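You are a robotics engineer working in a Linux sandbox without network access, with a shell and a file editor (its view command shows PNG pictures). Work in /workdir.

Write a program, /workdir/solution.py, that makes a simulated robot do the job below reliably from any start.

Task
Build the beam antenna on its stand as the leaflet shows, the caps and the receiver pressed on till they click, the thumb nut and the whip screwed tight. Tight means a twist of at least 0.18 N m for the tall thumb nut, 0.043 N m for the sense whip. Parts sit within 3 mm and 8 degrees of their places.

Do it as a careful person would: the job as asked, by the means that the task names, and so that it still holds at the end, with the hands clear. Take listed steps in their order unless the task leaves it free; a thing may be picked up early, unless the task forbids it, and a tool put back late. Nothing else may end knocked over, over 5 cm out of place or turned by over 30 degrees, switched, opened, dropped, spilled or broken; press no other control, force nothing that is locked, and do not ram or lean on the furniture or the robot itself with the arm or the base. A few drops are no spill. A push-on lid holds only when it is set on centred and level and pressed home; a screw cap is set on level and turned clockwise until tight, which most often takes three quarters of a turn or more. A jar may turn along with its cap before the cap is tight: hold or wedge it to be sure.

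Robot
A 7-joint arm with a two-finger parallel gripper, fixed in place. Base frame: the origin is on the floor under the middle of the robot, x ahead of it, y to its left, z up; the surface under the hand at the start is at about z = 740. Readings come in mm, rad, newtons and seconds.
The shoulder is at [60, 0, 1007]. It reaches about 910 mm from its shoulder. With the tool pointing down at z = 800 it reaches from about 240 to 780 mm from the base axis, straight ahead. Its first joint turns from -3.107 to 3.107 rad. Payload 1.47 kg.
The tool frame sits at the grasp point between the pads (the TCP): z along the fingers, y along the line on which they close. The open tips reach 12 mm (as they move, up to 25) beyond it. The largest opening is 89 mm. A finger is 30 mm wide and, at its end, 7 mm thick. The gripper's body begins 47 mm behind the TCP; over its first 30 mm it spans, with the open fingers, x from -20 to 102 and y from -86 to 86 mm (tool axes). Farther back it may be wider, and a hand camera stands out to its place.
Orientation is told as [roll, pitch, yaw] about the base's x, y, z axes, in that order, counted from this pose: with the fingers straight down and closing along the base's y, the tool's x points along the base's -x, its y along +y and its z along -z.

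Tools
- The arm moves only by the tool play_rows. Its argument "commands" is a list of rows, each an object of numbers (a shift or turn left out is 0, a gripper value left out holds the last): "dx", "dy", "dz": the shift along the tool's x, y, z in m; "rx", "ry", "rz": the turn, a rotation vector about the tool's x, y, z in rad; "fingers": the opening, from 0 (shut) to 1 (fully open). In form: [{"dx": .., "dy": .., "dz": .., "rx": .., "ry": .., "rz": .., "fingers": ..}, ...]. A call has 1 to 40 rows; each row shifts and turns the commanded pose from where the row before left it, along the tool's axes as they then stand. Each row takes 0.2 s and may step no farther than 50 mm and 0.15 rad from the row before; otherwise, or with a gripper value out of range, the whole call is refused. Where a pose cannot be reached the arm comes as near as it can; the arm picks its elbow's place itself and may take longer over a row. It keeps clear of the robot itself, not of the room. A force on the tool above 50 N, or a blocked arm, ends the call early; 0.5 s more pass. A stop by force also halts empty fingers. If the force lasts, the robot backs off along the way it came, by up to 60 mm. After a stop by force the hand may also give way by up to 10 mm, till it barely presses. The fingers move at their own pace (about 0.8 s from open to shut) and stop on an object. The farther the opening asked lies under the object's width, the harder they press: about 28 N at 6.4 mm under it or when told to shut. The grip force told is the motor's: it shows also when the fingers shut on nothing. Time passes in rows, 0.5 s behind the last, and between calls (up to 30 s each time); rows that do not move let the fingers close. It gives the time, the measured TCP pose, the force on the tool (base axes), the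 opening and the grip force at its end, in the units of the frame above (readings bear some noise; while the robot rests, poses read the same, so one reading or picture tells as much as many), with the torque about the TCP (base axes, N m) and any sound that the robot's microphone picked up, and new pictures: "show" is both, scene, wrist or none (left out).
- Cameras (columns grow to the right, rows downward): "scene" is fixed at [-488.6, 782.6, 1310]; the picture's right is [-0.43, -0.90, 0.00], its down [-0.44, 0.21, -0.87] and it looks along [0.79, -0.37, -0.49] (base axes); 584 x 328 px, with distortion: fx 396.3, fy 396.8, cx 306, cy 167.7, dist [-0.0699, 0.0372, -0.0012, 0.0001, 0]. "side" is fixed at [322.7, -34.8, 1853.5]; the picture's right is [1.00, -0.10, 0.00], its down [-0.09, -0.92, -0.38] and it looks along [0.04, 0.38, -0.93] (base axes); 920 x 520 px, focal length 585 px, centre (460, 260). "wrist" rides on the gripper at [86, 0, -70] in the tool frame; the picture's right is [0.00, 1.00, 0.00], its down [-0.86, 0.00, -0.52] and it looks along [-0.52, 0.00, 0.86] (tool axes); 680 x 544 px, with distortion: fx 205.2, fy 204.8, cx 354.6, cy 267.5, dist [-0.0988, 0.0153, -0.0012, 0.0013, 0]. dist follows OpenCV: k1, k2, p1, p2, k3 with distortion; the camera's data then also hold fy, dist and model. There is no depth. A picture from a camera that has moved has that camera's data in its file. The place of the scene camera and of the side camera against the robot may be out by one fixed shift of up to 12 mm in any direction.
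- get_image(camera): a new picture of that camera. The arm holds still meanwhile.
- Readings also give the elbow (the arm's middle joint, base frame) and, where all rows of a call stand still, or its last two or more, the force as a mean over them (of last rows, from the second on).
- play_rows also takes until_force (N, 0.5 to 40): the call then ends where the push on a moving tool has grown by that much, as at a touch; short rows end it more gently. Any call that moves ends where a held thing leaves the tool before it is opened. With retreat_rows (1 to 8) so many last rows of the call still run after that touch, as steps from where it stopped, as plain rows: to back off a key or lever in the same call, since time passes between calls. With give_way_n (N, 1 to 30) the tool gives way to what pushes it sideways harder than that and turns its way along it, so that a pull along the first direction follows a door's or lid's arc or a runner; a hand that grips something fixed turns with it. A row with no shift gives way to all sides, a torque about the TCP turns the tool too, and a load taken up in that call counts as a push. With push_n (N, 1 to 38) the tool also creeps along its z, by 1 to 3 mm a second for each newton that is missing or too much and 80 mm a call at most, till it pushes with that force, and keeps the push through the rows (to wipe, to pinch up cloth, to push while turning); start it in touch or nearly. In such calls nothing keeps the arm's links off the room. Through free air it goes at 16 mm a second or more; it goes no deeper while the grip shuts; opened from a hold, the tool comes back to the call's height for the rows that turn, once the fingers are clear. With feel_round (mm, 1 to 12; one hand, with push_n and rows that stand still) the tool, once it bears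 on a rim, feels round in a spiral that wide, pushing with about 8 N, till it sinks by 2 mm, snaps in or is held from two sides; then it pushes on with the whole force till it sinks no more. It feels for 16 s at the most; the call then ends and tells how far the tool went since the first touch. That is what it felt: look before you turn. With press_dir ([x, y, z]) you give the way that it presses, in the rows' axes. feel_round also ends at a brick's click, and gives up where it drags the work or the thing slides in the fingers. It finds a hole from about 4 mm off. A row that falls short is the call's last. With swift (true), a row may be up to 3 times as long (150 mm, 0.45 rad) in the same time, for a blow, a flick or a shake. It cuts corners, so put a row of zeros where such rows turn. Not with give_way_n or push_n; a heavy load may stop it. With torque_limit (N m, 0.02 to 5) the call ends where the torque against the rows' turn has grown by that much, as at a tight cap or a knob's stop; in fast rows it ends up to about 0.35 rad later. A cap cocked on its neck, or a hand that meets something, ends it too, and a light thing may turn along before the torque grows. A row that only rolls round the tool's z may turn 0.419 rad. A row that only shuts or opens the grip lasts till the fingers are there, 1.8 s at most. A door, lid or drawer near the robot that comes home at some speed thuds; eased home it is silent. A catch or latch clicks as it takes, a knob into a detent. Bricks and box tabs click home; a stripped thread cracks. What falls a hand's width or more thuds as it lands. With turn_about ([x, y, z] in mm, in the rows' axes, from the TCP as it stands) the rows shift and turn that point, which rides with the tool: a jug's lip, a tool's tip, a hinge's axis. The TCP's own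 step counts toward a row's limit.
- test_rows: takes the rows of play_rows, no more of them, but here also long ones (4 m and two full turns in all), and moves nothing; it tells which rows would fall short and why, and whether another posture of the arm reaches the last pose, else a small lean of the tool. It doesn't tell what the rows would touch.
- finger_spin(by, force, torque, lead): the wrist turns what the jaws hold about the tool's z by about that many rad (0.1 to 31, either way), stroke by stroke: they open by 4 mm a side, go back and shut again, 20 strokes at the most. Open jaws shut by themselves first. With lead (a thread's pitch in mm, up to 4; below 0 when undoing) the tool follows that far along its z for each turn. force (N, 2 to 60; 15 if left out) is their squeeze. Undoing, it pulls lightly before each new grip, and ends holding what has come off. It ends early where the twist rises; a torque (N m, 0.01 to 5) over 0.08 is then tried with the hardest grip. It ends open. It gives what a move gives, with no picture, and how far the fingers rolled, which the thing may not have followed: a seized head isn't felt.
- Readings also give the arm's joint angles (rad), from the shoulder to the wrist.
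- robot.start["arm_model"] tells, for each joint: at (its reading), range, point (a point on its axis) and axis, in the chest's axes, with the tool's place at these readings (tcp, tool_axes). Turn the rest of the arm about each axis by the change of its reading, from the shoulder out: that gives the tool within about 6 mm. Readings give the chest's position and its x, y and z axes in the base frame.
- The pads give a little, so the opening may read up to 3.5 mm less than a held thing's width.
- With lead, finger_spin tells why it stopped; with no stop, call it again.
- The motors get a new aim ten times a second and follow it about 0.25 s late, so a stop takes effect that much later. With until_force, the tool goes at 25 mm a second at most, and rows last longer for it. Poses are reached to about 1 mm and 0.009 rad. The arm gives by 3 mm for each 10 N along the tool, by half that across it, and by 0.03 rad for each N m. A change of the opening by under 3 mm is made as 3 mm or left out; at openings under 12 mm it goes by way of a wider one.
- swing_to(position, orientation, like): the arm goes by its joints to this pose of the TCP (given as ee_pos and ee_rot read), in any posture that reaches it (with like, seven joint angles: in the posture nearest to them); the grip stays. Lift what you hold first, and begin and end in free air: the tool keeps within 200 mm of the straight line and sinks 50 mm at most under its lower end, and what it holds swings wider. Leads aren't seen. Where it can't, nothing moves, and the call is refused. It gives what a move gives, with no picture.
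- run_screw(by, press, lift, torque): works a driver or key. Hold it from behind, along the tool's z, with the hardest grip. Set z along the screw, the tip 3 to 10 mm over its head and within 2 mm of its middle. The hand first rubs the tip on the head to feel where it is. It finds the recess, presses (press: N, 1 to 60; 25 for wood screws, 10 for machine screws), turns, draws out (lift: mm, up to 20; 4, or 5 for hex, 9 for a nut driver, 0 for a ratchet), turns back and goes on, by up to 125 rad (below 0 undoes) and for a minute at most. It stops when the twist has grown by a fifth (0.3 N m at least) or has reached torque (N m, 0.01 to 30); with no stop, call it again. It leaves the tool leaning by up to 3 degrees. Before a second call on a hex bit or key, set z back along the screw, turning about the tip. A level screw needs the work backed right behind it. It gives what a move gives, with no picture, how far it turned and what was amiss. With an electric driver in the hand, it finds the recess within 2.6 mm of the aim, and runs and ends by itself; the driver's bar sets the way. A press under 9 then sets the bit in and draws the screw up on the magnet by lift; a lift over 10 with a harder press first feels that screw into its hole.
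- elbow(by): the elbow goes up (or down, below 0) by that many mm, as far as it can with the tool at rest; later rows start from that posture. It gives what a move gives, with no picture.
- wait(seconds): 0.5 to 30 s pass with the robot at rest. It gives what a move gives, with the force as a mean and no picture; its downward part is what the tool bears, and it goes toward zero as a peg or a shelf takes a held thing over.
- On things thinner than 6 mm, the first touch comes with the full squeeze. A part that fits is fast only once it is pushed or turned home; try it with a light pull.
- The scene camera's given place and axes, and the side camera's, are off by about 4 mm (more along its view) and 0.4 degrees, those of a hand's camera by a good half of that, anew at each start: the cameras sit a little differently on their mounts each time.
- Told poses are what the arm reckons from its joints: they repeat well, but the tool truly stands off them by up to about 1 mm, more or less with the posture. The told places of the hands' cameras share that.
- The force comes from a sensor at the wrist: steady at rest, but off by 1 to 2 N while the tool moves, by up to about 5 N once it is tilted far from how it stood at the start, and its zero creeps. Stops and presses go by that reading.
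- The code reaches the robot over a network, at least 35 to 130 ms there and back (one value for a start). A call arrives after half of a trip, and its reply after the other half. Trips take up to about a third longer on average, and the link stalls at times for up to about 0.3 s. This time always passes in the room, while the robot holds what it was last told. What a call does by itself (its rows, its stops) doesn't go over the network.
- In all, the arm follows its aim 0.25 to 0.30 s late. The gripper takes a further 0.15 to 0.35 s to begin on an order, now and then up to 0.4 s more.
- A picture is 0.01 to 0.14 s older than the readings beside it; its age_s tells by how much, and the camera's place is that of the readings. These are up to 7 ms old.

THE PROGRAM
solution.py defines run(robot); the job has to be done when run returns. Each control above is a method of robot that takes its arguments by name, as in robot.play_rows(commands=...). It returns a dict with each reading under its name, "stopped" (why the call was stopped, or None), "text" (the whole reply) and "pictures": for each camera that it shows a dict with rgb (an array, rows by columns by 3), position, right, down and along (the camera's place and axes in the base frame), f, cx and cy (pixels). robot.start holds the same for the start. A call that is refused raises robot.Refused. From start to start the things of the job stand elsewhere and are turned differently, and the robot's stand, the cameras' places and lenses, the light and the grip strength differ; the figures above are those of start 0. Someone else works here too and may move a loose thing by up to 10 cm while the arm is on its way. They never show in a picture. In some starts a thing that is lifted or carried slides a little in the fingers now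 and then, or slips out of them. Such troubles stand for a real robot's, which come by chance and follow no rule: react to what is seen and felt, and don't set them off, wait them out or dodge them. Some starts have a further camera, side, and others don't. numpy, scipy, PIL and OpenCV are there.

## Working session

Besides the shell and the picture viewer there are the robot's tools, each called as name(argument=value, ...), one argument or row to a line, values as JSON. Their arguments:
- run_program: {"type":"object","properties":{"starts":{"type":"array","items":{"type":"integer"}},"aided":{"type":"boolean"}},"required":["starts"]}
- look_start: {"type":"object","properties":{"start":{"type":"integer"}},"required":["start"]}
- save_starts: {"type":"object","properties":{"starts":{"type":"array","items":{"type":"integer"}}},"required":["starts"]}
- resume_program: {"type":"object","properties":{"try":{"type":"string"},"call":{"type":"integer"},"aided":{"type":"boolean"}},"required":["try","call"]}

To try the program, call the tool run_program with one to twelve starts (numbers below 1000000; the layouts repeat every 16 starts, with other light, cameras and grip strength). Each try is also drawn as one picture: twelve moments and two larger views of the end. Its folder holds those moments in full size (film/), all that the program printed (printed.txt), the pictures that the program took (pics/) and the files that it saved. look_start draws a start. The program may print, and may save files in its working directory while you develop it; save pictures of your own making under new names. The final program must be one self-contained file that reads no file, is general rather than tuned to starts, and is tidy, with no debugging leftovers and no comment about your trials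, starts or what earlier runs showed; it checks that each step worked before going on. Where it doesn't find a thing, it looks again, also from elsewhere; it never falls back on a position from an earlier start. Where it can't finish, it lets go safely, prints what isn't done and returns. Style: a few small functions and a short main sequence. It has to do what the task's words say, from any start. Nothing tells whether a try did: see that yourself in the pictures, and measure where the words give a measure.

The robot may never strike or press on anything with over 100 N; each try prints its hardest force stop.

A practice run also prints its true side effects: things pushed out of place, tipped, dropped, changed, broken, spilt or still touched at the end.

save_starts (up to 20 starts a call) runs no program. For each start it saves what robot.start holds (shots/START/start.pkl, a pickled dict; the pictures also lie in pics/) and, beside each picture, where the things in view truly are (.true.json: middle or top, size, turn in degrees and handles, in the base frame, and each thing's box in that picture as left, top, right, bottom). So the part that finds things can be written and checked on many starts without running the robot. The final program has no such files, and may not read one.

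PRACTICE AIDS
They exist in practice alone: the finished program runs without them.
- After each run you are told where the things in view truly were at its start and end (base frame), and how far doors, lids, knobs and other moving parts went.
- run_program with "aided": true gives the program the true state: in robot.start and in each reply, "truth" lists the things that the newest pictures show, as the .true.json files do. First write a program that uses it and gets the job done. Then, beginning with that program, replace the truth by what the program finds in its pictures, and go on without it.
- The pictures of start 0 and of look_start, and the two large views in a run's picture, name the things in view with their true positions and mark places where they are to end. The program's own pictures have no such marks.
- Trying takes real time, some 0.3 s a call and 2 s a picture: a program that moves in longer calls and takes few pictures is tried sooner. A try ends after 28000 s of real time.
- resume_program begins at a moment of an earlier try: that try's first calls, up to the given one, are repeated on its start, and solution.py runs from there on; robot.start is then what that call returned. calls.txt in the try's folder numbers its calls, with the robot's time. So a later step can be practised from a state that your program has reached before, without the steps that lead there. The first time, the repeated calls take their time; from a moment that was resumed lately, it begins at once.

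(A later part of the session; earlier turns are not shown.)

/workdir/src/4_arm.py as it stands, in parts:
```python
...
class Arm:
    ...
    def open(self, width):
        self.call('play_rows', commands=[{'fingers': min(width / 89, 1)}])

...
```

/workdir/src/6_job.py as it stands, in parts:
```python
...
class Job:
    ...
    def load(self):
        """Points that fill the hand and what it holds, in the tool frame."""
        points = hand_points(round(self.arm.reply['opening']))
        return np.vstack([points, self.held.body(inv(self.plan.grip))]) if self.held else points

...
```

run_program(
  starts=[72,73,74,75,76,77,78,79,80,81,82,83],
  aided=false,
)

```text
start 72: the program ran to its end; ended at 1088 s after 528 calls; force stops 0; side effects: none; picture: runs/044_start72/film.png
truly, at the start (base frame, mm): antenna boom middle [417.0, 116.0, 759.0], turned -92.0 degrees; blue antenna element middle [638.0, -278.0, 747.0], turned -87.0 degrees; red antenna element middle [535.0, -29.0, 747.0], turned -88.0 degrees; orange antenna element middle [816.0, -123.0, 747.0], turned 98.0 degrees; yellow antenna element middle [378.0, -223.0, 747.0], turned -16.0 degrees; green antenna element middle [535.0, -139.0, 747.0], turned 164.0 degrees; purple antenna element middle [323.0, 38.0, 747.0], turned -38.0 degrees; tall thumb nut middle [574.0, 346.0, 751.0], turned -82.0 degrees; push cap middle [536.0, 619.0, 747.0], turned 146.0 degrees; push cap middle [388.0, 590.0, 747.0], turned -175.0 degrees; push cap middle [488.0, 357.0, 747.0], turned -75.0 degrees; push cap middle [454.0, 574.0, 747.0], turned 167.0 degrees; push cap middle [434.0, 407.0, 747.0], turned -147.0 degrees; push cap middle [731.0, 553.0, 747.0], turned -115.0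 degrees; signal receiver middle [551.0, 269.0, 756.0], turned -105.0 degrees; sense whip middle [370.0, 534.0, 747.0], turned -4.0 degrees
truly, at the end (base frame, mm): antenna boom middle [523.0, 156.0, 809.0], turned -90.0 degrees; blue antenna element middle [523.0, 290.0, 813.0], turned -90.0 degrees; red antenna element middle [523.0, 237.0, 813.0], turned -90.0 degrees; orange antenna element middle [523.0, 184.0, 813.0], turned 90.0 degrees; yellow antenna element middle [522.0, 96.0, 813.0], turned 90.0 degrees; green antenna element middle [523.0, 30.0, 813.0], turned -90.0 degrees; purple antenna element middle [522.0, -36.0, 813.0], turned -90.0 degrees; tall thumb nut middle [523.0, 140.0, 823.0], turned -179.0 degrees; push cap middle [523.0, 184.0, 828.0], turned 161.0 degrees; push cap middle [522.0, -36.0, 828.0], turned -175.0 degrees; push cap middle [523.0, 237.0, 828.0], turned -15.0 degrees; push cap middle [522.0, 30.0, 828.0], turned 166.0 degrees; push cap middle [523.0, 290.0, 828.0], turned -132.0 degrees; push cap middle [522.0, 96.0, 828.0], turned 155.0 degrees; signal receiver middle [523.0, 344.0, 831.0], turned -90.0 degrees; sense whip middle [523.0, 353.0, 875.0], turned -112.0 degrees
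The antenna is built.

start 73: the program ran to its end; ended at 1166 s after 547 calls; force stops 0; side effects: none; picture: runs/044_start73/film.png
truly, at the start (base frame, mm): antenna boom middle [303.0, 205.0, 759.0], turned 145.0 degrees; blue antenna element middle [716.0, 45.0, 747.0], turned 53.0 degrees; red antenna element middle [549.0, -65.0, 747.0], turned 45.0 degrees; orange antenna element middle [831.0, 171.0, 747.0], turned -174.0 degrees; yellow antenna element middle [683.0, 3.0, 747.0], turned 47.0 degrees; green antenna element middle [649.0, 253.0, 747.0], turned -10.0 degrees; purple antenna element middle [626.0, -56.0, 747.0], turned 45.0 degrees; tall thumb nut middle [143.0, 487.0, 751.0], turned 163.0 degrees; push cap middle [60.0, 542.0, 747.0], turned 130.0 degrees; push cap middle [114.0, 415.0, 747.0], turned 114.0 degrees; push cap middle [45.0, 621.0, 747.0], turned 29.0 degrees; push cap middle [398.0, 410.0, 747.0], turned 31.0 degrees; push cap middle [326.0, 353.0, 747.0], turned 153.0 degrees; push cap middle [357.0, 594.0, 747.0], turned 37.0 degrees; signal receiver middle [45.0, 476.0, 756.0], turned 173.0 degrees; sense whip middle [213.0, 420.0, 747.0], turned 89.0 degrees
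truly, at the end (base frame, mm): antenna boom middle [471.0, 339.0, 809.0], turned -45.0 degrees; blue antenna element middle [377.0, 435.0, 813.0], turned 135.0 degrees; red antenna element middle [414.0, 397.0, 813.0], turned 135.0 degrees; orange antenna element middle [451.0, 360.0, 813.0], turned -45.0 degrees; yellow antenna element middle [513.0, 297.0, 813.0], turned 135.0 degrees; green antenna element middle [560.0, 250.0, 813.0], turned -45.0 degrees; purple antenna element middle [606.0, 203.0, 813.0], turned 135.0 degrees; tall thumb nut middle [483.0, 328.0, 823.0], turned 34.0 degrees; push cap middle [560.0, 250.0, 828.0], turned 100.0 degrees; push cap middle [513.0, 297.0, 828.0], turned 114.0 degrees; push cap middle [606.0, 203.0, 828.0], turned 29.0 degrees; push cap middle [414.0, 397.0, 828.0], turned -14.0 degrees; push cap middle [377.0, 435.0, 828.0], turned -72.0 degrees; push cap middle [451.0, 359.0, 828.0], turned 36.0 degrees; signal receiver middle [338.0, 473.0, 831.0], turned -45.0 degrees; sense whip middle [332.0, 479.0, 875.0], turned -170.0 degrees
The antenna is built.

start 74: the program ran to its end; ended at 1173 s after 571 calls; force stops 0; side effects: none; picture: runs/044_start74/film.png
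truly, at the start (base frame, mm): antenna boom middle [362.0, 195.0, 759.0], turned 100.0 degrees; blue antenna element middle [582.0, 18.0, 747.0], turned 76.0 degrees; red antenna element middle [464.0, 110.0, 747.0], turned 179.0 degrees; orange antenna element middle [761.0, -121.0, 747.0], turned 51.0 degrees; yellow antenna element middle [505.0, -185.0, 747.0], turned 15.0 degrees; green antenna element middle [610.0, -106.0, 747.0], turned 4.0 degrees; purple antenna element middle [419.0, -135.0, 747.0], turned 9.0 degrees; tall thumb nut middle [487.0, 606.0, 751.0], turned -99.0 degrees; push cap middle [598.0, 367.0, 747.0], turned 91.0 degrees; push cap middle [349.0, 633.0, 747.0], turned -57.0 degrees; push cap middle [361.0, 545.0, 747.0], turned 27.0 degrees; push cap middle [465.0, 293.0, 747.0], turned -17.0 degrees; push cap middle [583.0, 448.0, 747.0], turned 89.0 degrees; push cap middle [698.0, 361.0, 747.0], turned 131.0 degrees; signal receiver middle [648.0, 396.0, 756.0], turned 91.0 degrees; sense whip middle [566.0, 307.0, 747.0], turned -76.0 degrees
truly, at the end (base frame, mm): antenna boom middle [573.0, 207.0, 809.0], turned -90.0 degrees; blue antenna element middle [573.0, 341.0, 813.0], turned 90.0 degrees; red antenna element middle [573.0, 288.0, 813.0], turned 91.0 degrees; orange antenna element middle [573.0, 234.0, 813.0], turned 90.0 degrees; yellow antenna element middle [574.0, 146.0, 813.0], turned 90.0 degrees; green antenna element middle [574.0, 81.0, 813.0], turned 90.0 degrees; purple antenna element middle [574.0, 15.0, 813.0], turned 90.0 degrees; tall thumb nut middle [573.0, 190.0, 823.0], turned 17.0 degrees; push cap middle [573.0, 235.0, 828.0], turned 106.0 degrees; push cap middle [574.0, 15.0, 828.0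], turned -57.0 degrees; push cap middle [574.0, 81.0, 828.0], turned -3.0 degrees; push cap middle [573.0, 288.0, 828.0], turned -167.0 degrees; push cap middle [573.0, 341.0, 828.0], turned 45.0 degrees; push cap middle [573.0, 147.0, 828.0], turned 176.0 degrees; signal receiver middle [573.0, 395.0, 831.0], turned -90.0 degrees; sense whip middle [572.0, 404.0, 875.0], turned 73.0 degrees
The antenna is built.

start 75: the program ran to its end; ended at 1490 s after 745 calls; force stops 0; side effects: none; picture: runs/044_start75/film.png
truly, at the start (base frame, mm): antenna boom middle [371.0, 16.0, 759.0], turned -87.0 degrees; blue antenna element middle [547.0, -297.0, 747.0], turned 30.0 degrees; red antenna element middle [303.0, -263.0, 747.0], turned -7.0 degrees; orange antenna element middle [664.0, -346.0, 747.0], turned -11.0 degrees; yellow antenna element middle [436.0, -344.0, 747.0], turned -14.0 degrees; green antenna element middle [473.0, -122.0, 747.0], turned 136.0 degrees; purple antenna element middle [367.0, -298.0, 747.0], turned 0.0 degrees; tall thumb nut middle [296.0, 349.0, 751.0], turned 179.0 degrees; push cap middle [311.0, 175.0, 747.0], turned 41.0 degrees; push cap middle [452.0, 263.0, 747.0], turned 116.0 degrees; push cap middle [529.0, 164.0, 747.0], turned -71.0 degrees; push cap middle [500.0, 567.0, 747.0], turned 20.0 degrees; push cap middle [373.0, 398.0, 747.0], turned -95.0 degrees; push cap middle [423.0, 155.0, 747.0], turned 75.0 degrees; signal receiver middle [639.0, 280.0, 756.0], turned -62.0 degrees; sense whip middle [435.0, 322.0, 747.0], turned 41.0 degrees
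truly, at the end (base frame, mm): antenna boom middle [523.0, 56.0, 809.0], turned -90.0 degrees; blue antenna element middle [522.0, 190.0, 813.0], turned 90.0 degrees; red antenna element middle [522.0, 137.0, 813.0], turned 90.0 degrees; orange antenna element middle [523.0, 84.0, 813.0], turned 90.0 degrees; yellow antenna element middle [523.0, -4.0, 813.0], turned 91.0 degrees; green antenna element middle [524.0, -70.0, 813.0], turned 91.0 degrees; purple antenna element middle [524.0, -136.0, 813.0], turned 91.0 degrees; tall thumb nut middle [523.0, 41.0, 823.0], turned 172.0 degrees; push cap middle [523.0, 84.0, 828.0], turned 11.0 degrees; push cap middle [522.0, 190.0, 828.0], turned 27.0 degrees; push cap middle [524.0, -136.0, 828.0], turned -9.0 degrees; push cap middle [522.0, 137.0, 828.0], turned -75.0 degrees; push cap middle [524.0, -70.0, 828.0], turned -96.0 degrees; push cap middle [523.0, -4.0, 828.0], turned -14.0 degrees; signal receiver middle [521.0, 244.0, 831.0], turned -89.0 degrees; sense whip middle [521.0, 253.0, 875.0], turned 120.0 degrees
Starting the step anew: stopped in row 5: the held thing left the tool; the commanded pose is now the measured one
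Starting the step anew: the held thing left the tool; the commanded pose is now the measured one
Starting the step anew: the held thing left the tool; the commanded pose is now the measured one
The antenna is built.

start 76: the program ran to its end; ended at 993 s after 437 calls; force stops 0; side effects: ya knob on the floor; picture: runs/044_start76/film.png
truly, at the start (base frame, mm): antenna boom middle [376.0, -86.0, 759.0], turned -91.0 degrees; blue antenna element middle [519.0, -448.0, 747.0], turned -151.0 degrees; red antenna element middle [310.0, -444.0, 747.0], turned -9.0 degrees; orange antenna element middle [605.0, -455.0, 747.0], turned -177.0 degrees; yellow antenna element middle [283.0, -201.0, 747.0], turned -36.0 degrees; green antenna element middle [555.0, -264.0, 747.0], turned -117.0 degrees; purple antenna element middle [397.0, -413.0, 747.0], turned -15.0 degrees; tall thumb nut middle [427.0, 163.0, 751.0], turned -35.0 degrees; push cap middle [433.0, 267.0, 747.0], turned 106.0 degrees; push cap middle [380.0, 211.0, 747.0], turned -70.0 degrees; push cap middle [540.0, 40.0, 747.0], turned 40.0 degrees; push cap middle [364.0, 305.0, 747.0], turned -81.0 degrees; push cap middle [294.0, 241.0, 747.0], turned 122.0 degrees; push cap middle [630.0, -26.0, 747.0], turned 19.0 degrees; signal receiver middle [434.0, 378.0, 756.0], turned 85.0 degrees; sense whip middle [296.0, 158.0, 747.0], turned -37.0 degrees
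truly, at the end (base frame, mm): antenna boom middle [523.0, -44.0, 809.0], turned -90.0 degrees; blue antenna element middle [519.0, -448.0, 747.0], turned -151.0 degrees; red antenna element middle [310.0, -444.0, 747.0], turned -9.0 degrees; orange antenna element middle [592.0, -318.0, 747.0], turned 90.0 degrees; yellow antenna element middle [283.0, -201.0, 747.0], turned -36.0 degrees; green antenna element middle [608.0, -185.0, 747.0], turned -30.0 degrees; purple antenna element middle [397.0, -413.0, 747.0], turned -15.0 degrees; tall thumb nut middle [735.0, 345.0, 11.0], turned -177.0 degrees; push cap middle [433.0, 267.0, 747.0], turned 106.0 degrees; push cap middle [380.0, 211.0, 747.0], turned -70.0 degrees; push cap middle [664.0, 234.0, 747.0], turned 130.0 degrees; push cap middle [364.0, 305.0, 747.0], turned -81.0 degrees; push cap middle [294.0, 241.0, 747.0], turned 122.0 degrees; push cap middle [466.0, -307.0, 747.0], turned 45.0 degrees; signal receiver middle [434.0, 378.0, 756.0], turned 85.0 degrees; sense whip middle [616.0, 167.0, 769.0], turned -76.0 degrees
Starting the step anew: the held thing left the tool; the commanded pose is now the measured one
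Starting the step anew: the thumb nut is not to be seen
Starting the step anew: the thumb nut is not to be seen
Starting the step anew: the thumb nut is not to be seen
Starting the step anew: the thumb nut is not to be seen
Starting the step anew: the thumb nut is not to be seen
Starting the step anew: the thumb nut is not to be seen
Starting the step anew: the thumb nut is not to be seen
Starting the step anew: the thumb nut is not to be seen
Starting the step anew: the thumb nut is not to be seen
Starting the step anew: the thumb nut is not to be seen
Not mounted: thumb nut, blue element, red element, orange element, yellow element, green element, purple element, cap, cap, cap, cap, cap, cap, receiver, whip

start 77: the program ran to its end; ended at 1405 s after 708 calls; force stops 0; side effects: none; picture: runs/044_start77/film.png
truly, at the start (base frame, mm): antenna boom middle [272.0, 109.0, 759.0], turned -94.0 degrees; blue antenna element middle [537.0, -319.0, 747.0], turned 18.0 degrees; red antenna element middle [322.0, -356.0, 747.0], turned 11.0 degrees; orange antenna element middle [802.0, -317.0, 747.0], turned -100.0 degrees; yellow antenna element middle [482.0, -164.0, 747.0], turned -98.0 degrees; green antenna element middle [609.0, -184.0, 747.0], turned 3.0 degrees; purple antenna element middle [457.0, -287.0, 747.0], turned 3.0 degrees; tall thumb nut middle [433.0, 425.0, 751.0], turned -138.0 degrees; push cap middle [382.0, 341.0, 747.0], turned -39.0 degrees; push cap middle [503.0, 158.0, 747.0], turned -81.0 degrees; push cap middle [672.0, 382.0, 747.0], turned 173.0 degrees; push cap middle [459.0, 308.0, 747.0], turned -74.0 degrees; push cap middle [435.0, 359.0, 747.0], turned 102.0 degrees; push cap middle [325.0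, 121.0, 747.0], turned 179.0 degrees; signal receiver middle [612.0, 258.0, 756.0], turned -85.0 degrees; sense whip middle [515.0, 221.0, 747.0], turned -91.0 degrees
truly, at the end (base frame, mm): antenna boom middle [522.0, 56.0, 809.0], turned -90.0 degrees; blue antenna element middle [521.0, 190.0, 813.0], turned 90.0 degrees; red antenna element middle [522.0, 137.0, 813.0], turned 91.0 degrees; orange antenna element middle [522.0, 84.0, 813.0], turned -89.0 degrees; yellow antenna element middle [523.0, -4.0, 813.0], turned 90.0 degrees; green antenna element middle [523.0, -69.0, 813.0], turned 90.0 degrees; purple antenna element middle [523.0, -135.0, 813.0], turned 90.0 degrees; tall thumb nut middle [523.0, 40.0, 823.0], turned -165.0 degrees; push cap middle [523.0, -70.0, 828.0], turned -38.0 degrees; push cap middle [522.0, 137.0, 828.0], turned -170.0 degrees; push cap middle [521.0, 190.0, 828.0], turned 174.0 degrees; push cap middle [523.0, -4.0, 828.0], turned -89.0 degrees; push cap middle [524.0, -136.0, 828.0], turned 73.0 degrees; push cap middle [522.0, 84.0, 828.0], turned 134.0 degrees; signal receiver middle [521.0, 244.0, 831.0], turned -90.0 degrees; sense whip middle [521.0, 253.0, 875.0], turned -110.0 degrees
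Starting the step anew: the thumb nut met something on its way down
Starting the step anew: the receiver does not go on
The antenna is built.

start 78: the program ran to its end; ended at 1066 s after 508 calls; force stops 0; side effects: none; picture: runs/044_start78/film.png
truly, at the start (base frame, mm): antenna boom middle [350.0, 19.0, 759.0], turned -91.0 degrees; blue antenna element middle [424.0, -173.0, 747.0], turned 7.0 degrees; red antenna element middle [291.0, -307.0, 747.0], turned -169.0 degrees; orange antenna element middle [631.0, -98.0, 747.0], turned 175.0 degrees; yellow antenna element middle [523.0, -121.0, 747.0], turned 47.0 degrees; green antenna element middle [684.0, -376.0, 747.0], turned -4.0 degrees; purple antenna element middle [457.0, -385.0, 747.0], turned -139.0 degrees; tall thumb nut middle [558.0, 191.0, 751.0], turned 128.0 degrees; push cap middle [654.0, 396.0, 747.0], turned 0.0 degrees; push cap middle [285.0, 181.0, 747.0], turned 45.0 degrees; push cap middle [401.0, 200.0, 747.0], turned 79.0 degrees; push cap middle [380.0, 371.0, 747.0], turned 57.0 degrees; push cap middle [500.0, 288.0, 747.0], turned 8.0 degrees; push cap middle [349.0, 452.0, 747.0], turned 86.0 degrees; signal receiver middle [531.0, 437.0, 760.0], turned 10.0 degrees; sense whip middle [445.0, 387.0, 747.0], turned 107.0 degrees
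truly, at the end (base frame, mm): antenna boom middle [523.0, 56.0, 809.0], turned -90.0 degrees; blue antenna element middle [523.0, 190.0, 813.0], turned 90.0 degrees; red antenna element middle [523.0, 137.0, 813.0], turned -90.0 degrees; orange antenna element middle [523.0, 84.0, 813.0], turned 90.0 degrees; yellow antenna element middle [523.0, -4.0, 813.0], turned 90.0 degrees; green antenna element middle [523.0, -70.0, 813.0], turned -90.0 degrees; purple antenna element middle [523.0, -136.0, 813.0], turned -90.0 degrees; tall thumb nut middle [523.0, 40.0, 823.0], turned -160.0 degrees; push cap middle [523.0, 84.0, 828.0], turned -29.0 degrees; push cap middle [523.0, -4.0, 828.0], turned 45.0 degrees; push cap middle [523.0, 137.0, 828.0], turned -25.0 degrees; push cap middle [523.0, -70.0, 828.0], turned 57.0 degrees; push cap middle [523.0, 190.0, 828.0], turned -81.0 degrees; push cap middle [523.0, -136.0, 828.0], turned 55.0 degrees; signal receiver middle [523.0, 244.0, 831.0], turned -90.0 degrees; sense whip middle [523.0, 253.0, 875.0], turned 125.0 degrees
The antenna is built.

start 79: the program ran to its end; ended at 1186 s after 590 calls; force stops 0; side effects: none; picture: runs/044_start79/film.png
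truly, at the start (base frame, mm): antenna boom middle [330.0, -183.0, 759.0], turned 90.0 degrees; blue antenna element middle [480.0, -482.0, 747.0], turned -164.0 degrees; red antenna element middle [352.0, -492.0, 747.0], turned 151.0 degrees; orange antenna element middle [646.0, -526.0, 747.0], turned -157.0 degrees; yellow antenna element middle [441.0, -356.0, 747.0], turned -85.0 degrees; green antenna element middle [750.0, -385.0, 747.0], turned -112.0 degrees; purple antenna element middle [561.0, -277.0, 747.0], turned -82.0 degrees; tall thumb nut middle [622.0, -6.0, 751.0], turned -6.0 degrees; push cap middle [391.0, 273.0, 747.0], turned 38.0 degrees; push cap middle [674.0, 302.0, 747.0], turned -67.0 degrees; push cap middle [293.0, 200.0, 747.0], turned 13.0 degrees; push cap middle [470.0, 188.0, 747.0], turned 43.0 degrees; push cap middle [491.0, 89.0, 747.0], turned 46.0 degrees; push cap middle [583.0, 89.0, 747.0], turned -162.0 degrees; signal receiver middle [657.0, 168.0, 756.0], turned 79.0 degrees; sense whip middle [315.0, 82.0, 747.0], turned 66.0 degrees
truly, at the end (base frame, mm): antenna boom middle [523.0, -94.0, 809.0], turned -91.0 degrees; blue antenna element middle [526.0, 40.0, 813.0], turned -91.0 degrees; red antenna element middle [525.0, -13.0, 813.0], turned -91.0 degrees; orange antenna element middle [524.0, -66.0, 813.0], turned -91.0 degrees; yellow antenna element middle [523.0, -153.0, 813.0], turned -91.0 degrees; green antenna element middle [522.0, -219.0, 813.0], turned -91.0 degrees; purple antenna element middle [521.0, -285.0, 813.0], turned 89.0 degrees; tall thumb nut middle [523.0, -110.0, 823.0], turned -177.0 degrees; push cap middle [521.0, -220.0, 828.0], turned 38.0 degrees; push cap middle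 [520.0, -286.0, 828.0], turned -68.0 degrees; push cap middle [522.0, -154.0, 828.0], turned -17.0 degrees; push cap middle [525.0, -13.0, 828.0], turned 42.0 degrees; push cap middle [524.0, -66.0, 828.0], turned 45.0 degrees; push cap middle [525.0, 40.0, 828.0], turned 122.0 degrees; signal receiver middle [526.0, 94.0, 831.0], turned -91.0 degrees; sense whip middle [526.0, 103.0, 875.0], turned 57.0 degrees
The antenna is built.

start 80: the program ran to its end; ended at 1107 s after 546 calls; force stops 0; side effects: none; picture: runs/044_start80/film.png
truly, at the start (base frame, mm): antenna boom middle [298.0, 303.0, 759.0], turned 140.0 degrees; blue antenna element middle [842.0, 338.0, 747.0], turned 47.0 degrees; red antenna element middle [537.0, 80.0, 747.0], turned 77.0 degrees; orange antenna element middle [598.0, 211.0, 747.0], turned 46.0 degrees; yellow antenna element middle [619.0, 133.0, 747.0], turned 45.0 degrees; green antenna element middle [740.0, 178.0, 747.0], turned -106.0 degrees; purple antenna element middle [628.0, 342.0, 747.0], turned -71.0 degrees; tall thumb nut middle [269.0, 614.0, 751.0], turned -128.0 degrees; push cap middle [100.0, 777.0, 747.0], turned 60.0 degrees; push cap middle [101.0, 712.0, 747.0], turned 67.0 degrees; push cap middle [6.0, 534.0, 747.0], turned -44.0 degrees; push cap middle [347.0, 686.0, 747.0], turned 165.0 degrees; push cap middle [186.0, 605.0, 747.0], turned 64.0 degrees; push cap middle [242.0, 499.0, 747.0], turned 162.0 degrees; signal receiver middle [273.0, 432.0, 756.0], turned -162.0 degrees; sense whip middle [332.0, 611.0, 747.0], turned -154.0 degrees
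truly, at the end (base frame, mm): antenna boom middle [436.0, 445.0, 809.0], turned -45.0 degrees; blue antenna element middle [342.0, 541.0, 813.0], turned 135.0 degrees; red antenna element middle [379.0, 503.0, 813.0], turned 135.0 degrees; orange antenna element middle [416.0, 466.0, 813.0], turned 135.0 degrees; yellow antenna element middle [479.0, 403.0, 813.0], turned 135.0 degrees; green antenna element middle [525.0, 356.0, 813.0], turned -45.0 degrees; purple antenna element middle [572.0, 310.0, 813.0], turned -45.0 degrees; tall thumb nut middle [448.0, 434.0, 823.0], turned -30.0 degrees; push cap middle [572.0, 309.0, 828.0], turned 60.0 degrees; push cap middle [379.0, 503.0, 828.0], turned -67.0 degrees; push cap middle [525.0, 356.0, 828.0], turned -44.0 degrees; push cap middle [478.0, 403.0, 828.0], turned -164.0 degrees; push cap middle [416.0, 465.0, 828.0], turned 64.0 degrees; push cap middle [341.0, 540.0, 828.0], turned 101.0 degrees; signal receiver middle [303.0, 579.0, 831.0], turned -45.0 degrees; sense whip middle [297.0, 585.0, 875.0], turned -52.0 degrees
The antenna is built.

start 81: the program ran to its end; ended at 1043 s after 484 calls; force stops 0; side effects: none; picture: runs/044_start81/film.png
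truly, at the start (base frame, mm): antenna boom middle [343.0, 107.0, 759.0], turned -91.0 degrees; blue antenna element middle [508.0, -281.0, 747.0], turned -180.0 degrees; red antenna element middle [277.0, -250.0, 747.0], turned 170.0 degrees; orange antenna element middle [388.0, -24.0, 747.0], turned -1.0 degrees; yellow antenna element middle [593.0, -312.0, 747.0], turned -140.0 degrees; green antenna element middle [549.0, -103.0, 747.0], turned -63.0 degrees; purple antenna element middle [390.0, -250.0, 747.0], turned -18.0 degrees; tall thumb nut middle [423.0, 131.0, 751.0], turned -83.0 degrees; push cap middle [516.0, 228.0, 747.0], turned 87.0 degrees; push cap middle [285.0, 91.0, 747.0], turned -78.0 degrees; push cap middle [390.0, 280.0, 747.0], turned -149.0 degrees; push cap middle [525.0, 296.0, 747.0], turned 83.0 degrees; push cap middle [448.0, 282.0, 747.0], turned -142.0 degrees; push cap middle [726.0, 323.0, 747.0], turned -9.0 degrees; signal receiver middle [483.0, 519.0, 756.0], turned 52.0 degrees; sense whip middle [303.0, 363.0, 747.0], turned 159.0 degrees
truly, at the end (base frame, mm): antenna boom middle [523.0, 56.0, 809.0], turned -90.0 degrees; blue antenna element middle [524.0, 190.0, 813.0], turned -90.0 degrees; red antenna element middle [524.0, 137.0, 813.0], turned -90.0 degrees; orange antenna element middle [523.0, 84.0, 813.0], turned 90.0 degrees; yellow antenna element middle [523.0, -4.0, 813.0], turned -90.0 degrees; green antenna element middle [523.0, -70.0, 813.0], turned -90.0 degrees; purple antenna element middle [523.0, -136.0, 813.0], turned -90.0 degrees; tall thumb nut middle [523.0, 40.0, 823.0], turned -128.0 degrees; push cap middle [523.0, -4.0, 828.0], turned 41.0 degrees; push cap middle [522.0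, -136.0, 828.0], turned -168.0 degrees; push cap middle [523.0, -70.0, 828.0], turned -150.0 degrees; push cap middle [524.0, 190.0, 828.0], turned 22.0 degrees; push cap middle [523.0, 84.0, 828.0], turned -171.0 degrees; push cap middle [524.0, 137.0, 828.0], turned -84.0 degrees; signal receiver middle [524.0, 244.0, 831.0], turned -90.0 degrees; sense whip middle [524.0, 253.0, 875.0], turned 124.0 degrees
The antenna is built.

start 82: the program ran to its end; ended at 1110 s after 524 calls; force stops 0; side effects: none; picture: runs/044_start82/film.png
truly, at the start (base frame, mm): antenna boom middle [308.0, -55.0, 759.0], turned -94.0 degrees; blue antenna element middle [469.0, -472.0, 747.0], turned -9.0 degrees; red antenna element middle [389.0, -517.0, 747.0], turned -13.0 degrees; orange antenna element middle [569.0, -203.0, 747.0], turned -109.0 degrees; yellow antenna element middle [417.0, -163.0, 747.0], turned -6.0 degrees; green antenna element middle [629.0, -373.0, 747.0], turned 5.0 degrees; purple antenna element middle [371.0, -335.0, 747.0], turned 93.0 degrees; tall thumb nut middle [632.0, 80.0, 751.0], turned 82.0 degrees; push cap middle [477.0, 313.0, 747.0], turned 34.0 degrees; push cap middle [472.0, 155.0, 747.0], turned -61.0 degrees; push cap middle [372.0, 217.0, 747.0], turned -128.0 degrees; push cap middle [676.0, 152.0, 747.0], turned -52.0 degrees; push cap middle [507.0, 41.0, 747.0], turned 180.0 degrees; push cap middle [360.0, 61.0, 747.0], turned -151.0 degrees; signal receiver middle [396.0, 336.0, 756.0], turned -98.0 degrees; sense whip middle [712.0, 228.0, 747.0], turned -31.0 degrees
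truly, at the end (base frame, mm): antenna boom middle [523.0, -45.0, 809.0], turned -90.0 degrees; blue antenna element middle [524.0, 89.0, 813.0], turned 90.0 degrees; red antenna element middle [524.0, 37.0, 813.0], turned 90.0 degrees; orange antenna element middle [523.0, -16.0, 813.0], turned -90.0 degrees; yellow antenna element middle [523.0, -104.0, 813.0], turned 89.0 degrees; green antenna element middle [523.0, -170.0, 813.0], turned 89.0 degrees; purple antenna element middle [522.0, -236.0, 813.0], turned 90.0 degrees; tall thumb nut middle [523.0, -60.0, 823.0], turned 2.0 degrees; push cap middle [522.0, -237.0, 828.0], turned 34.0 degrees; push cap middle [524.0, 89.0, 828.0], turned 164.0 degrees; push cap middle [522.0, -171.0, 828.0], turned -158.0 degrees; push cap middle [523.0, -17.0, 828.0], turned -68.0 degrees; push cap middle [523.0, -105.0, 828.0], turned -91.0 degrees; push cap middle [524.0, 36.0, 828.0], turned 134.0 degrees; signal receiver middle [524.0, 143.0, 831.0], turned -90.0 degrees; sense whip middle [525.0, 152.0, 875.0], turned 120.0 degrees
Starting the step anew: the receiver did not click
The antenna is built.

start 83: the program ran to its end; ended at 1158 s after 548 calls; force stops 0; side effects: none; picture: runs/044_start83/film.png
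truly, at the start (base frame, mm): antenna boom middle [316.0, 240.0, 759.0], turned -44.0 degrees; blue antenna element middle [691.0, 176.0, 747.0], turned -14.0 degrees; red antenna element middle [524.0, -32.0, 747.0], turned -134.0 degrees; orange antenna element middle [526.0, 222.0, 747.0], turned 3.0 degrees; yellow antenna element middle [383.0, 87.0, 747.0], turned 65.0 degrees; green antenna element middle [465.0, 157.0, 747.0], turned 39.0 degrees; purple antenna element middle [672.0, -18.0, 747.0], turned 82.0 degrees; tall thumb nut middle [139.0, 344.0, 751.0], turned -167.0 degrees; push cap middle [356.0, 556.0, 747.0], turned 32.0 degrees; push cap middle [148.0, 736.0, 747.0], turned -10.0 degrees; push cap middle [-3.0, 465.0, 747.0], turned 73.0 degrees; push cap middle [308.0, 595.0, 747.0], turned 117.0 degrees; push cap middle [296.0, 537.0, 747.0], turned -129.0 degrees; push cap middle [380.0, 462.0, 747.0], turned -96.0 degrees; signal receiver middle [92.0, 601.0, 756.0], turned 94.0 degrees; sense whip middle [148.0, 526.0, 747.0], turned 25.0 degrees
truly, at the end (base frame, mm): antenna boom middle [436.0, 374.0, 809.0], turned -45.0 degrees; blue antenna element middle [341.0, 469.0, 813.0], turned -45.0 degrees; red antenna element middle [379.0, 432.0, 813.0], turned -45.0 degrees; orange antenna element middle [416.0, 394.0, 813.0], turned -45.0 degrees; yellow antenna element middle [479.0, 332.0, 813.0], turned 135.0 degrees; green antenna element middle [525.0, 286.0, 813.0], turned 135.0 degrees; purple antenna element middle [572.0, 239.0, 813.0], turned 135.0 degrees; tall thumb nut middle [448.0, 363.0, 823.0], turned -159.0 degrees; push cap middle [378.0, 431.0, 828.0], turned -13.0 degrees; push cap middle [525.0, 286.0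, 828.0], turned -25.0 degrees; push cap middle [572.0, 239.0, 828.0], turned 43.0 degrees; push cap middle [416.0, 394.0, 828.0], turned 118.0 degrees; push cap middle [341.0, 469.0, 828.0], turned 96.0 degrees; push cap middle [478.0, 332.0, 828.0], turned -155.0 degrees; signal receiver middle [302.0, 507.0, 831.0], turned -45.0 degrees; sense whip middle [296.0, 513.0, 875.0], turned 170.0 degrees
Starting the step anew: the fingers missed the red element
The antenna is built.
```

View /workdir/runs/044_start76/film.png

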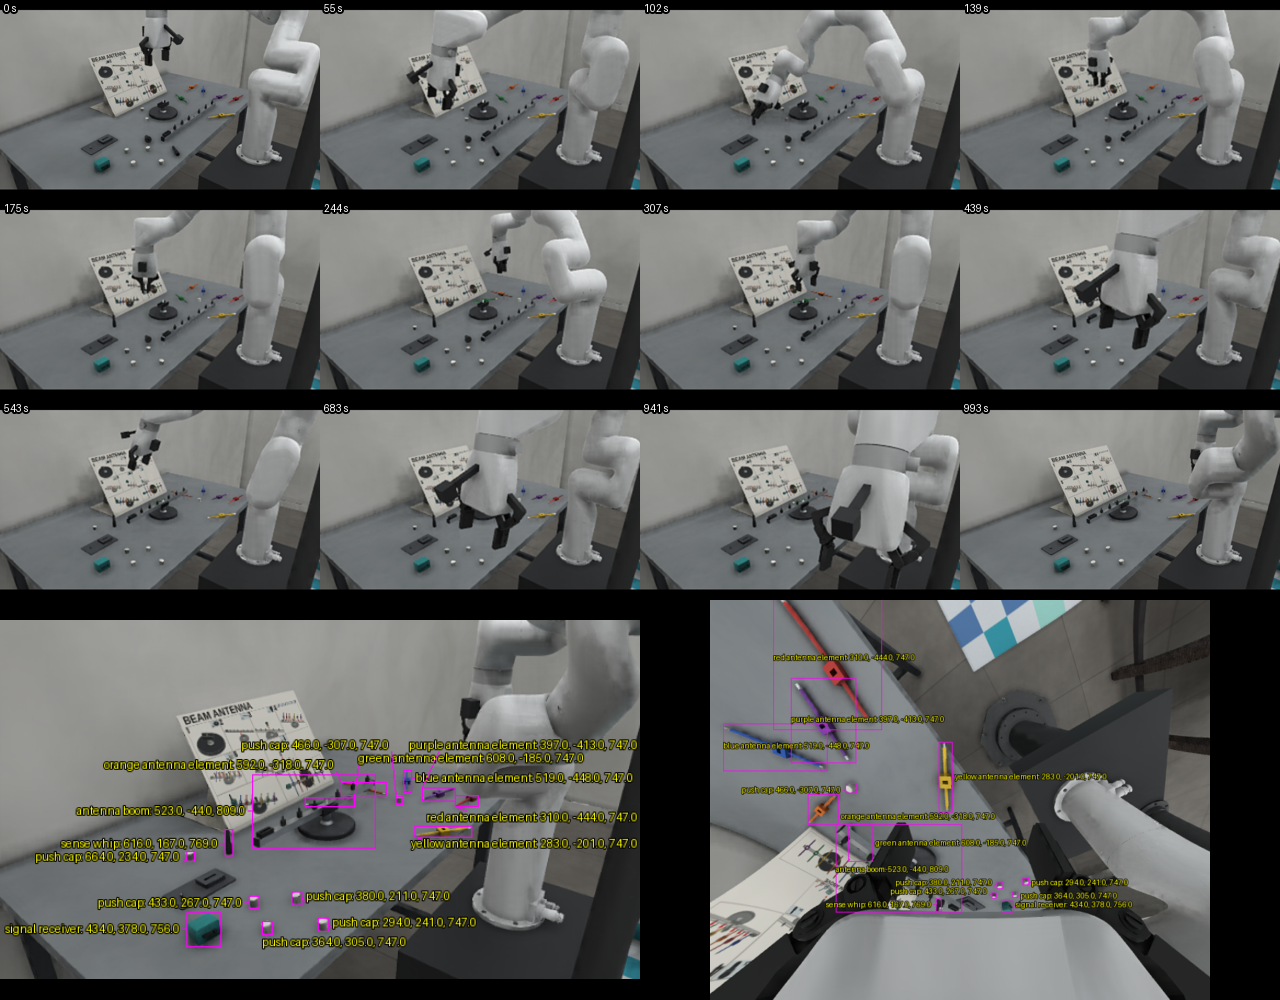

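```bash
cd /workdir; ls runs/044_start76 runs/044_start76/pics | head -50; head -5 runs/044_start76/calls.txt | cut -c1-250; grep -n "left the tool" runs/044_start76/calls.txt | cut -c1-300
```

```text
runs/044_start76:
calls.txt
film
film.png
pics
printed.txt
solution.py

runs/044_start76/pics:
000_scene.json
000_scene.png
000_side.json
000_side.png
000_wrist.json
000_wrist.png
006_wrist.json
006_wrist.png
008_wrist.json
008_wrist.png
011_wrist.json
011_wrist.png
013_wrist.json
013_wrist.png
016_wrist.json
016_wrist.png
020_wrist.json
020_wrist.png
023_wrist.json
023_wrist.png
025_wrist.json
025_wrist.png
033_wrist.json
033_wrist.png
043_wrist.json
043_wrist.png
053_wrist.json
053_wrist.png
058_wrist.json
058_wrist.png
061_wrist.json
061_wrist.png
063_wrist.json
063_wrist.png
068_wrist.json
068_wrist.png
076_wrist.json
076_wrist.png
086_wrist.json
086_wrist.png
094_wrist.json
1 0.9 s play_rows
2 2.8 s swing_to
3 4.6 s swing_to
4 6.5 s swing_to
5 7.4 s play_rows
```

```bash
cd /workdir; python3 - <<'E'
import json,glob,os
calls={int(l.split()[0]):l.strip() for l in open('runs/044_start76/calls.txt') if l.split()[0].isdigit()}
for f in sorted(glob.glob('runs/044_start76/pics/*wrist.json'))[:34]:
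    j=json.load(open(f)); n=int(os.path.basename(f)[:3])
    print(n,calls.get(n),[round(x) for x in j['position']],[round(x,2) for x in j['along']])
E
sed -n 88,125p runs/044_start76/calls.txt | tr '\n' ';'; ls runs/044_start76/film
```

```text
0 None [354, 80, 1116] [0.52, 0.0, -0.86]
6 6 9.0 s swing_to [328, -465, 1111] [-0.09, 0.17, -0.98]
8 8 12.3 s swing_to [546, -227, 1110] [-0.17, 0.08, -0.98]
11 11 18.1 s play_rows [589, 93, 1110] [-0.19, -0.03, -0.98]
13 13 22.1 s play_rows [440, 380, 1111] [-0.14, -0.14, -0.98]
16 16 58.8 s play_rows [153, 528, 1111] [-0.03, -0.19, -0.98]
20 20 65.6 s play_rows [530, 25, 961] [-0.14, -0.5, -0.86]
23 23 81.8 s swing_to [591, -66, 961] [-0.51, 0.06, -0.86]
25 25 86.1 s play_rows [511, -143, 961] [-0.03, 0.52, -0.86]
33 33 101.5 s play_rows [305, 153, 926] [-0.2, 0.14, -0.97]
43 43 121.2 s play_rows [616, 34, 784] [0.0, 0.98, -0.19]
53 53 141.5 s play_rows [652, -109, 885] [-0.13, 0.5, -0.86]
58 58 148.9 s play_rows [644, 71, 971] [-0.1, -0.51, -0.86]
61 61 153.7 s play_rows [713, -14, 970] [-0.52, 0.01, -0.86]
63 63 157.6 s play_rows [641, -98, 970] [-0.08, 0.51, -0.85]
68 68 167.4 s play_rows [632, -203, 885] [-0.13, 0.5, -0.85]
76 76 179.8 s play_rows [541, -349, 853] [-0.45, 0.26, -0.86]
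86 86 197.4 s play_rows [583, -34, 885] [-0.26, 0.45, -0.86]
94 94 211.3 s play_rows [739, 276, 852] [-0.45, -0.26, -0.86]
105 105 231.3 s swing_to [633, -301, 884] [-0.46, 0.23, -0.86]
113 113 247.5 s swing_to [652, -110, 852] [-0.26, -0.45, -0.86]
122 122 262.3 s play_rows [602, -358, 874] [0.03, -0.62, -0.78]
130 130 276.3 s swing_to [689, -318, 840] [-0.62, -0.0, -0.78]
140 140 296.1 s play_rows [431, 160, 925] [0.1, -0.06, -0.99]
152 152 330.7 s play_rows [433, -348, 1102] [-0.24, 0.22, -0.94]
155 155 336.6 s swing_to [564, -71, 1102] [-0.32, 0.05, -0.95]
157 157 347.7 s play_rows [514, 231, 1102] [-0.3, -0.15, -0.94]
159 159 350.3 s swing_to [300, 450, 1102] [-0.16, -0.29, -0.94]
161 161 352.4 s play_rows [-2, 506, 1103] [0.04, -0.33, -0.94]
165 165 359.6 s play_rows [528, 24, 961] [-0.15, -0.49, -0.86]
167 167 362.2 s play_rows [589, -68, 961] [-0.51, 0.06, -0.86]
169 169 364.1 s play_rows [509, -144, 961] [-0.03, 0.52, -0.85]
173 173 371.7 s play_rows [528, 24, 961] [-0.15, -0.5, -0.85]
175 175 374.7 s play_rows [589, -68, 961] [-0.52, 0.06, -0.85]
88 201.1 s play_rows;89 202.8 s play_rows;90 205.2 s swing_to;91 206.9 s play_rows;92 207.7 s play_rows;93 210.1 s play_rows;94 211.3 s play_rows;95 212.6 s play_rows;96 215.4 s play_rows;97 216.3 s play_rows;98 219.0 s swing_to;99 220.3 s play_rows;100 221.2 s play_rows;101 222.2 s play_rows;102 224.7 s play_rows;103 225.9 s play_rows;104 228.5 s play_rows;105 231.3 s swing_to;106 233.1 s play_rows;107 234.0 s play_rows;108 236.5 s play_rows;109 237.8 s play_rows;110 238.8 s play_rows;111 243.7 s play_rows;112 245.1 s play_rows;113 247.5 s swing_to;114 249.7 s swing_to;115 250.9 s play_rows;116 251.8 s play_rows;117 253.1 s play_rows;118 255.6 s play_rows;119 256.9 s play_rows;120 258.6 s play_rows;121 260.9 s swing_to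;122 262.3 s play_rows;123 263.4 s play_rows;124 264.9 s play_rows;125 267.3 s swing_to;00_0s.png
01_55s.png
02_102s.png
03_139s.png
04_175s.png
05_244s.png
06_307s.png
07_439s.png
08_543s.png
09_683s.png
10_941s.png
11_993s.png
```

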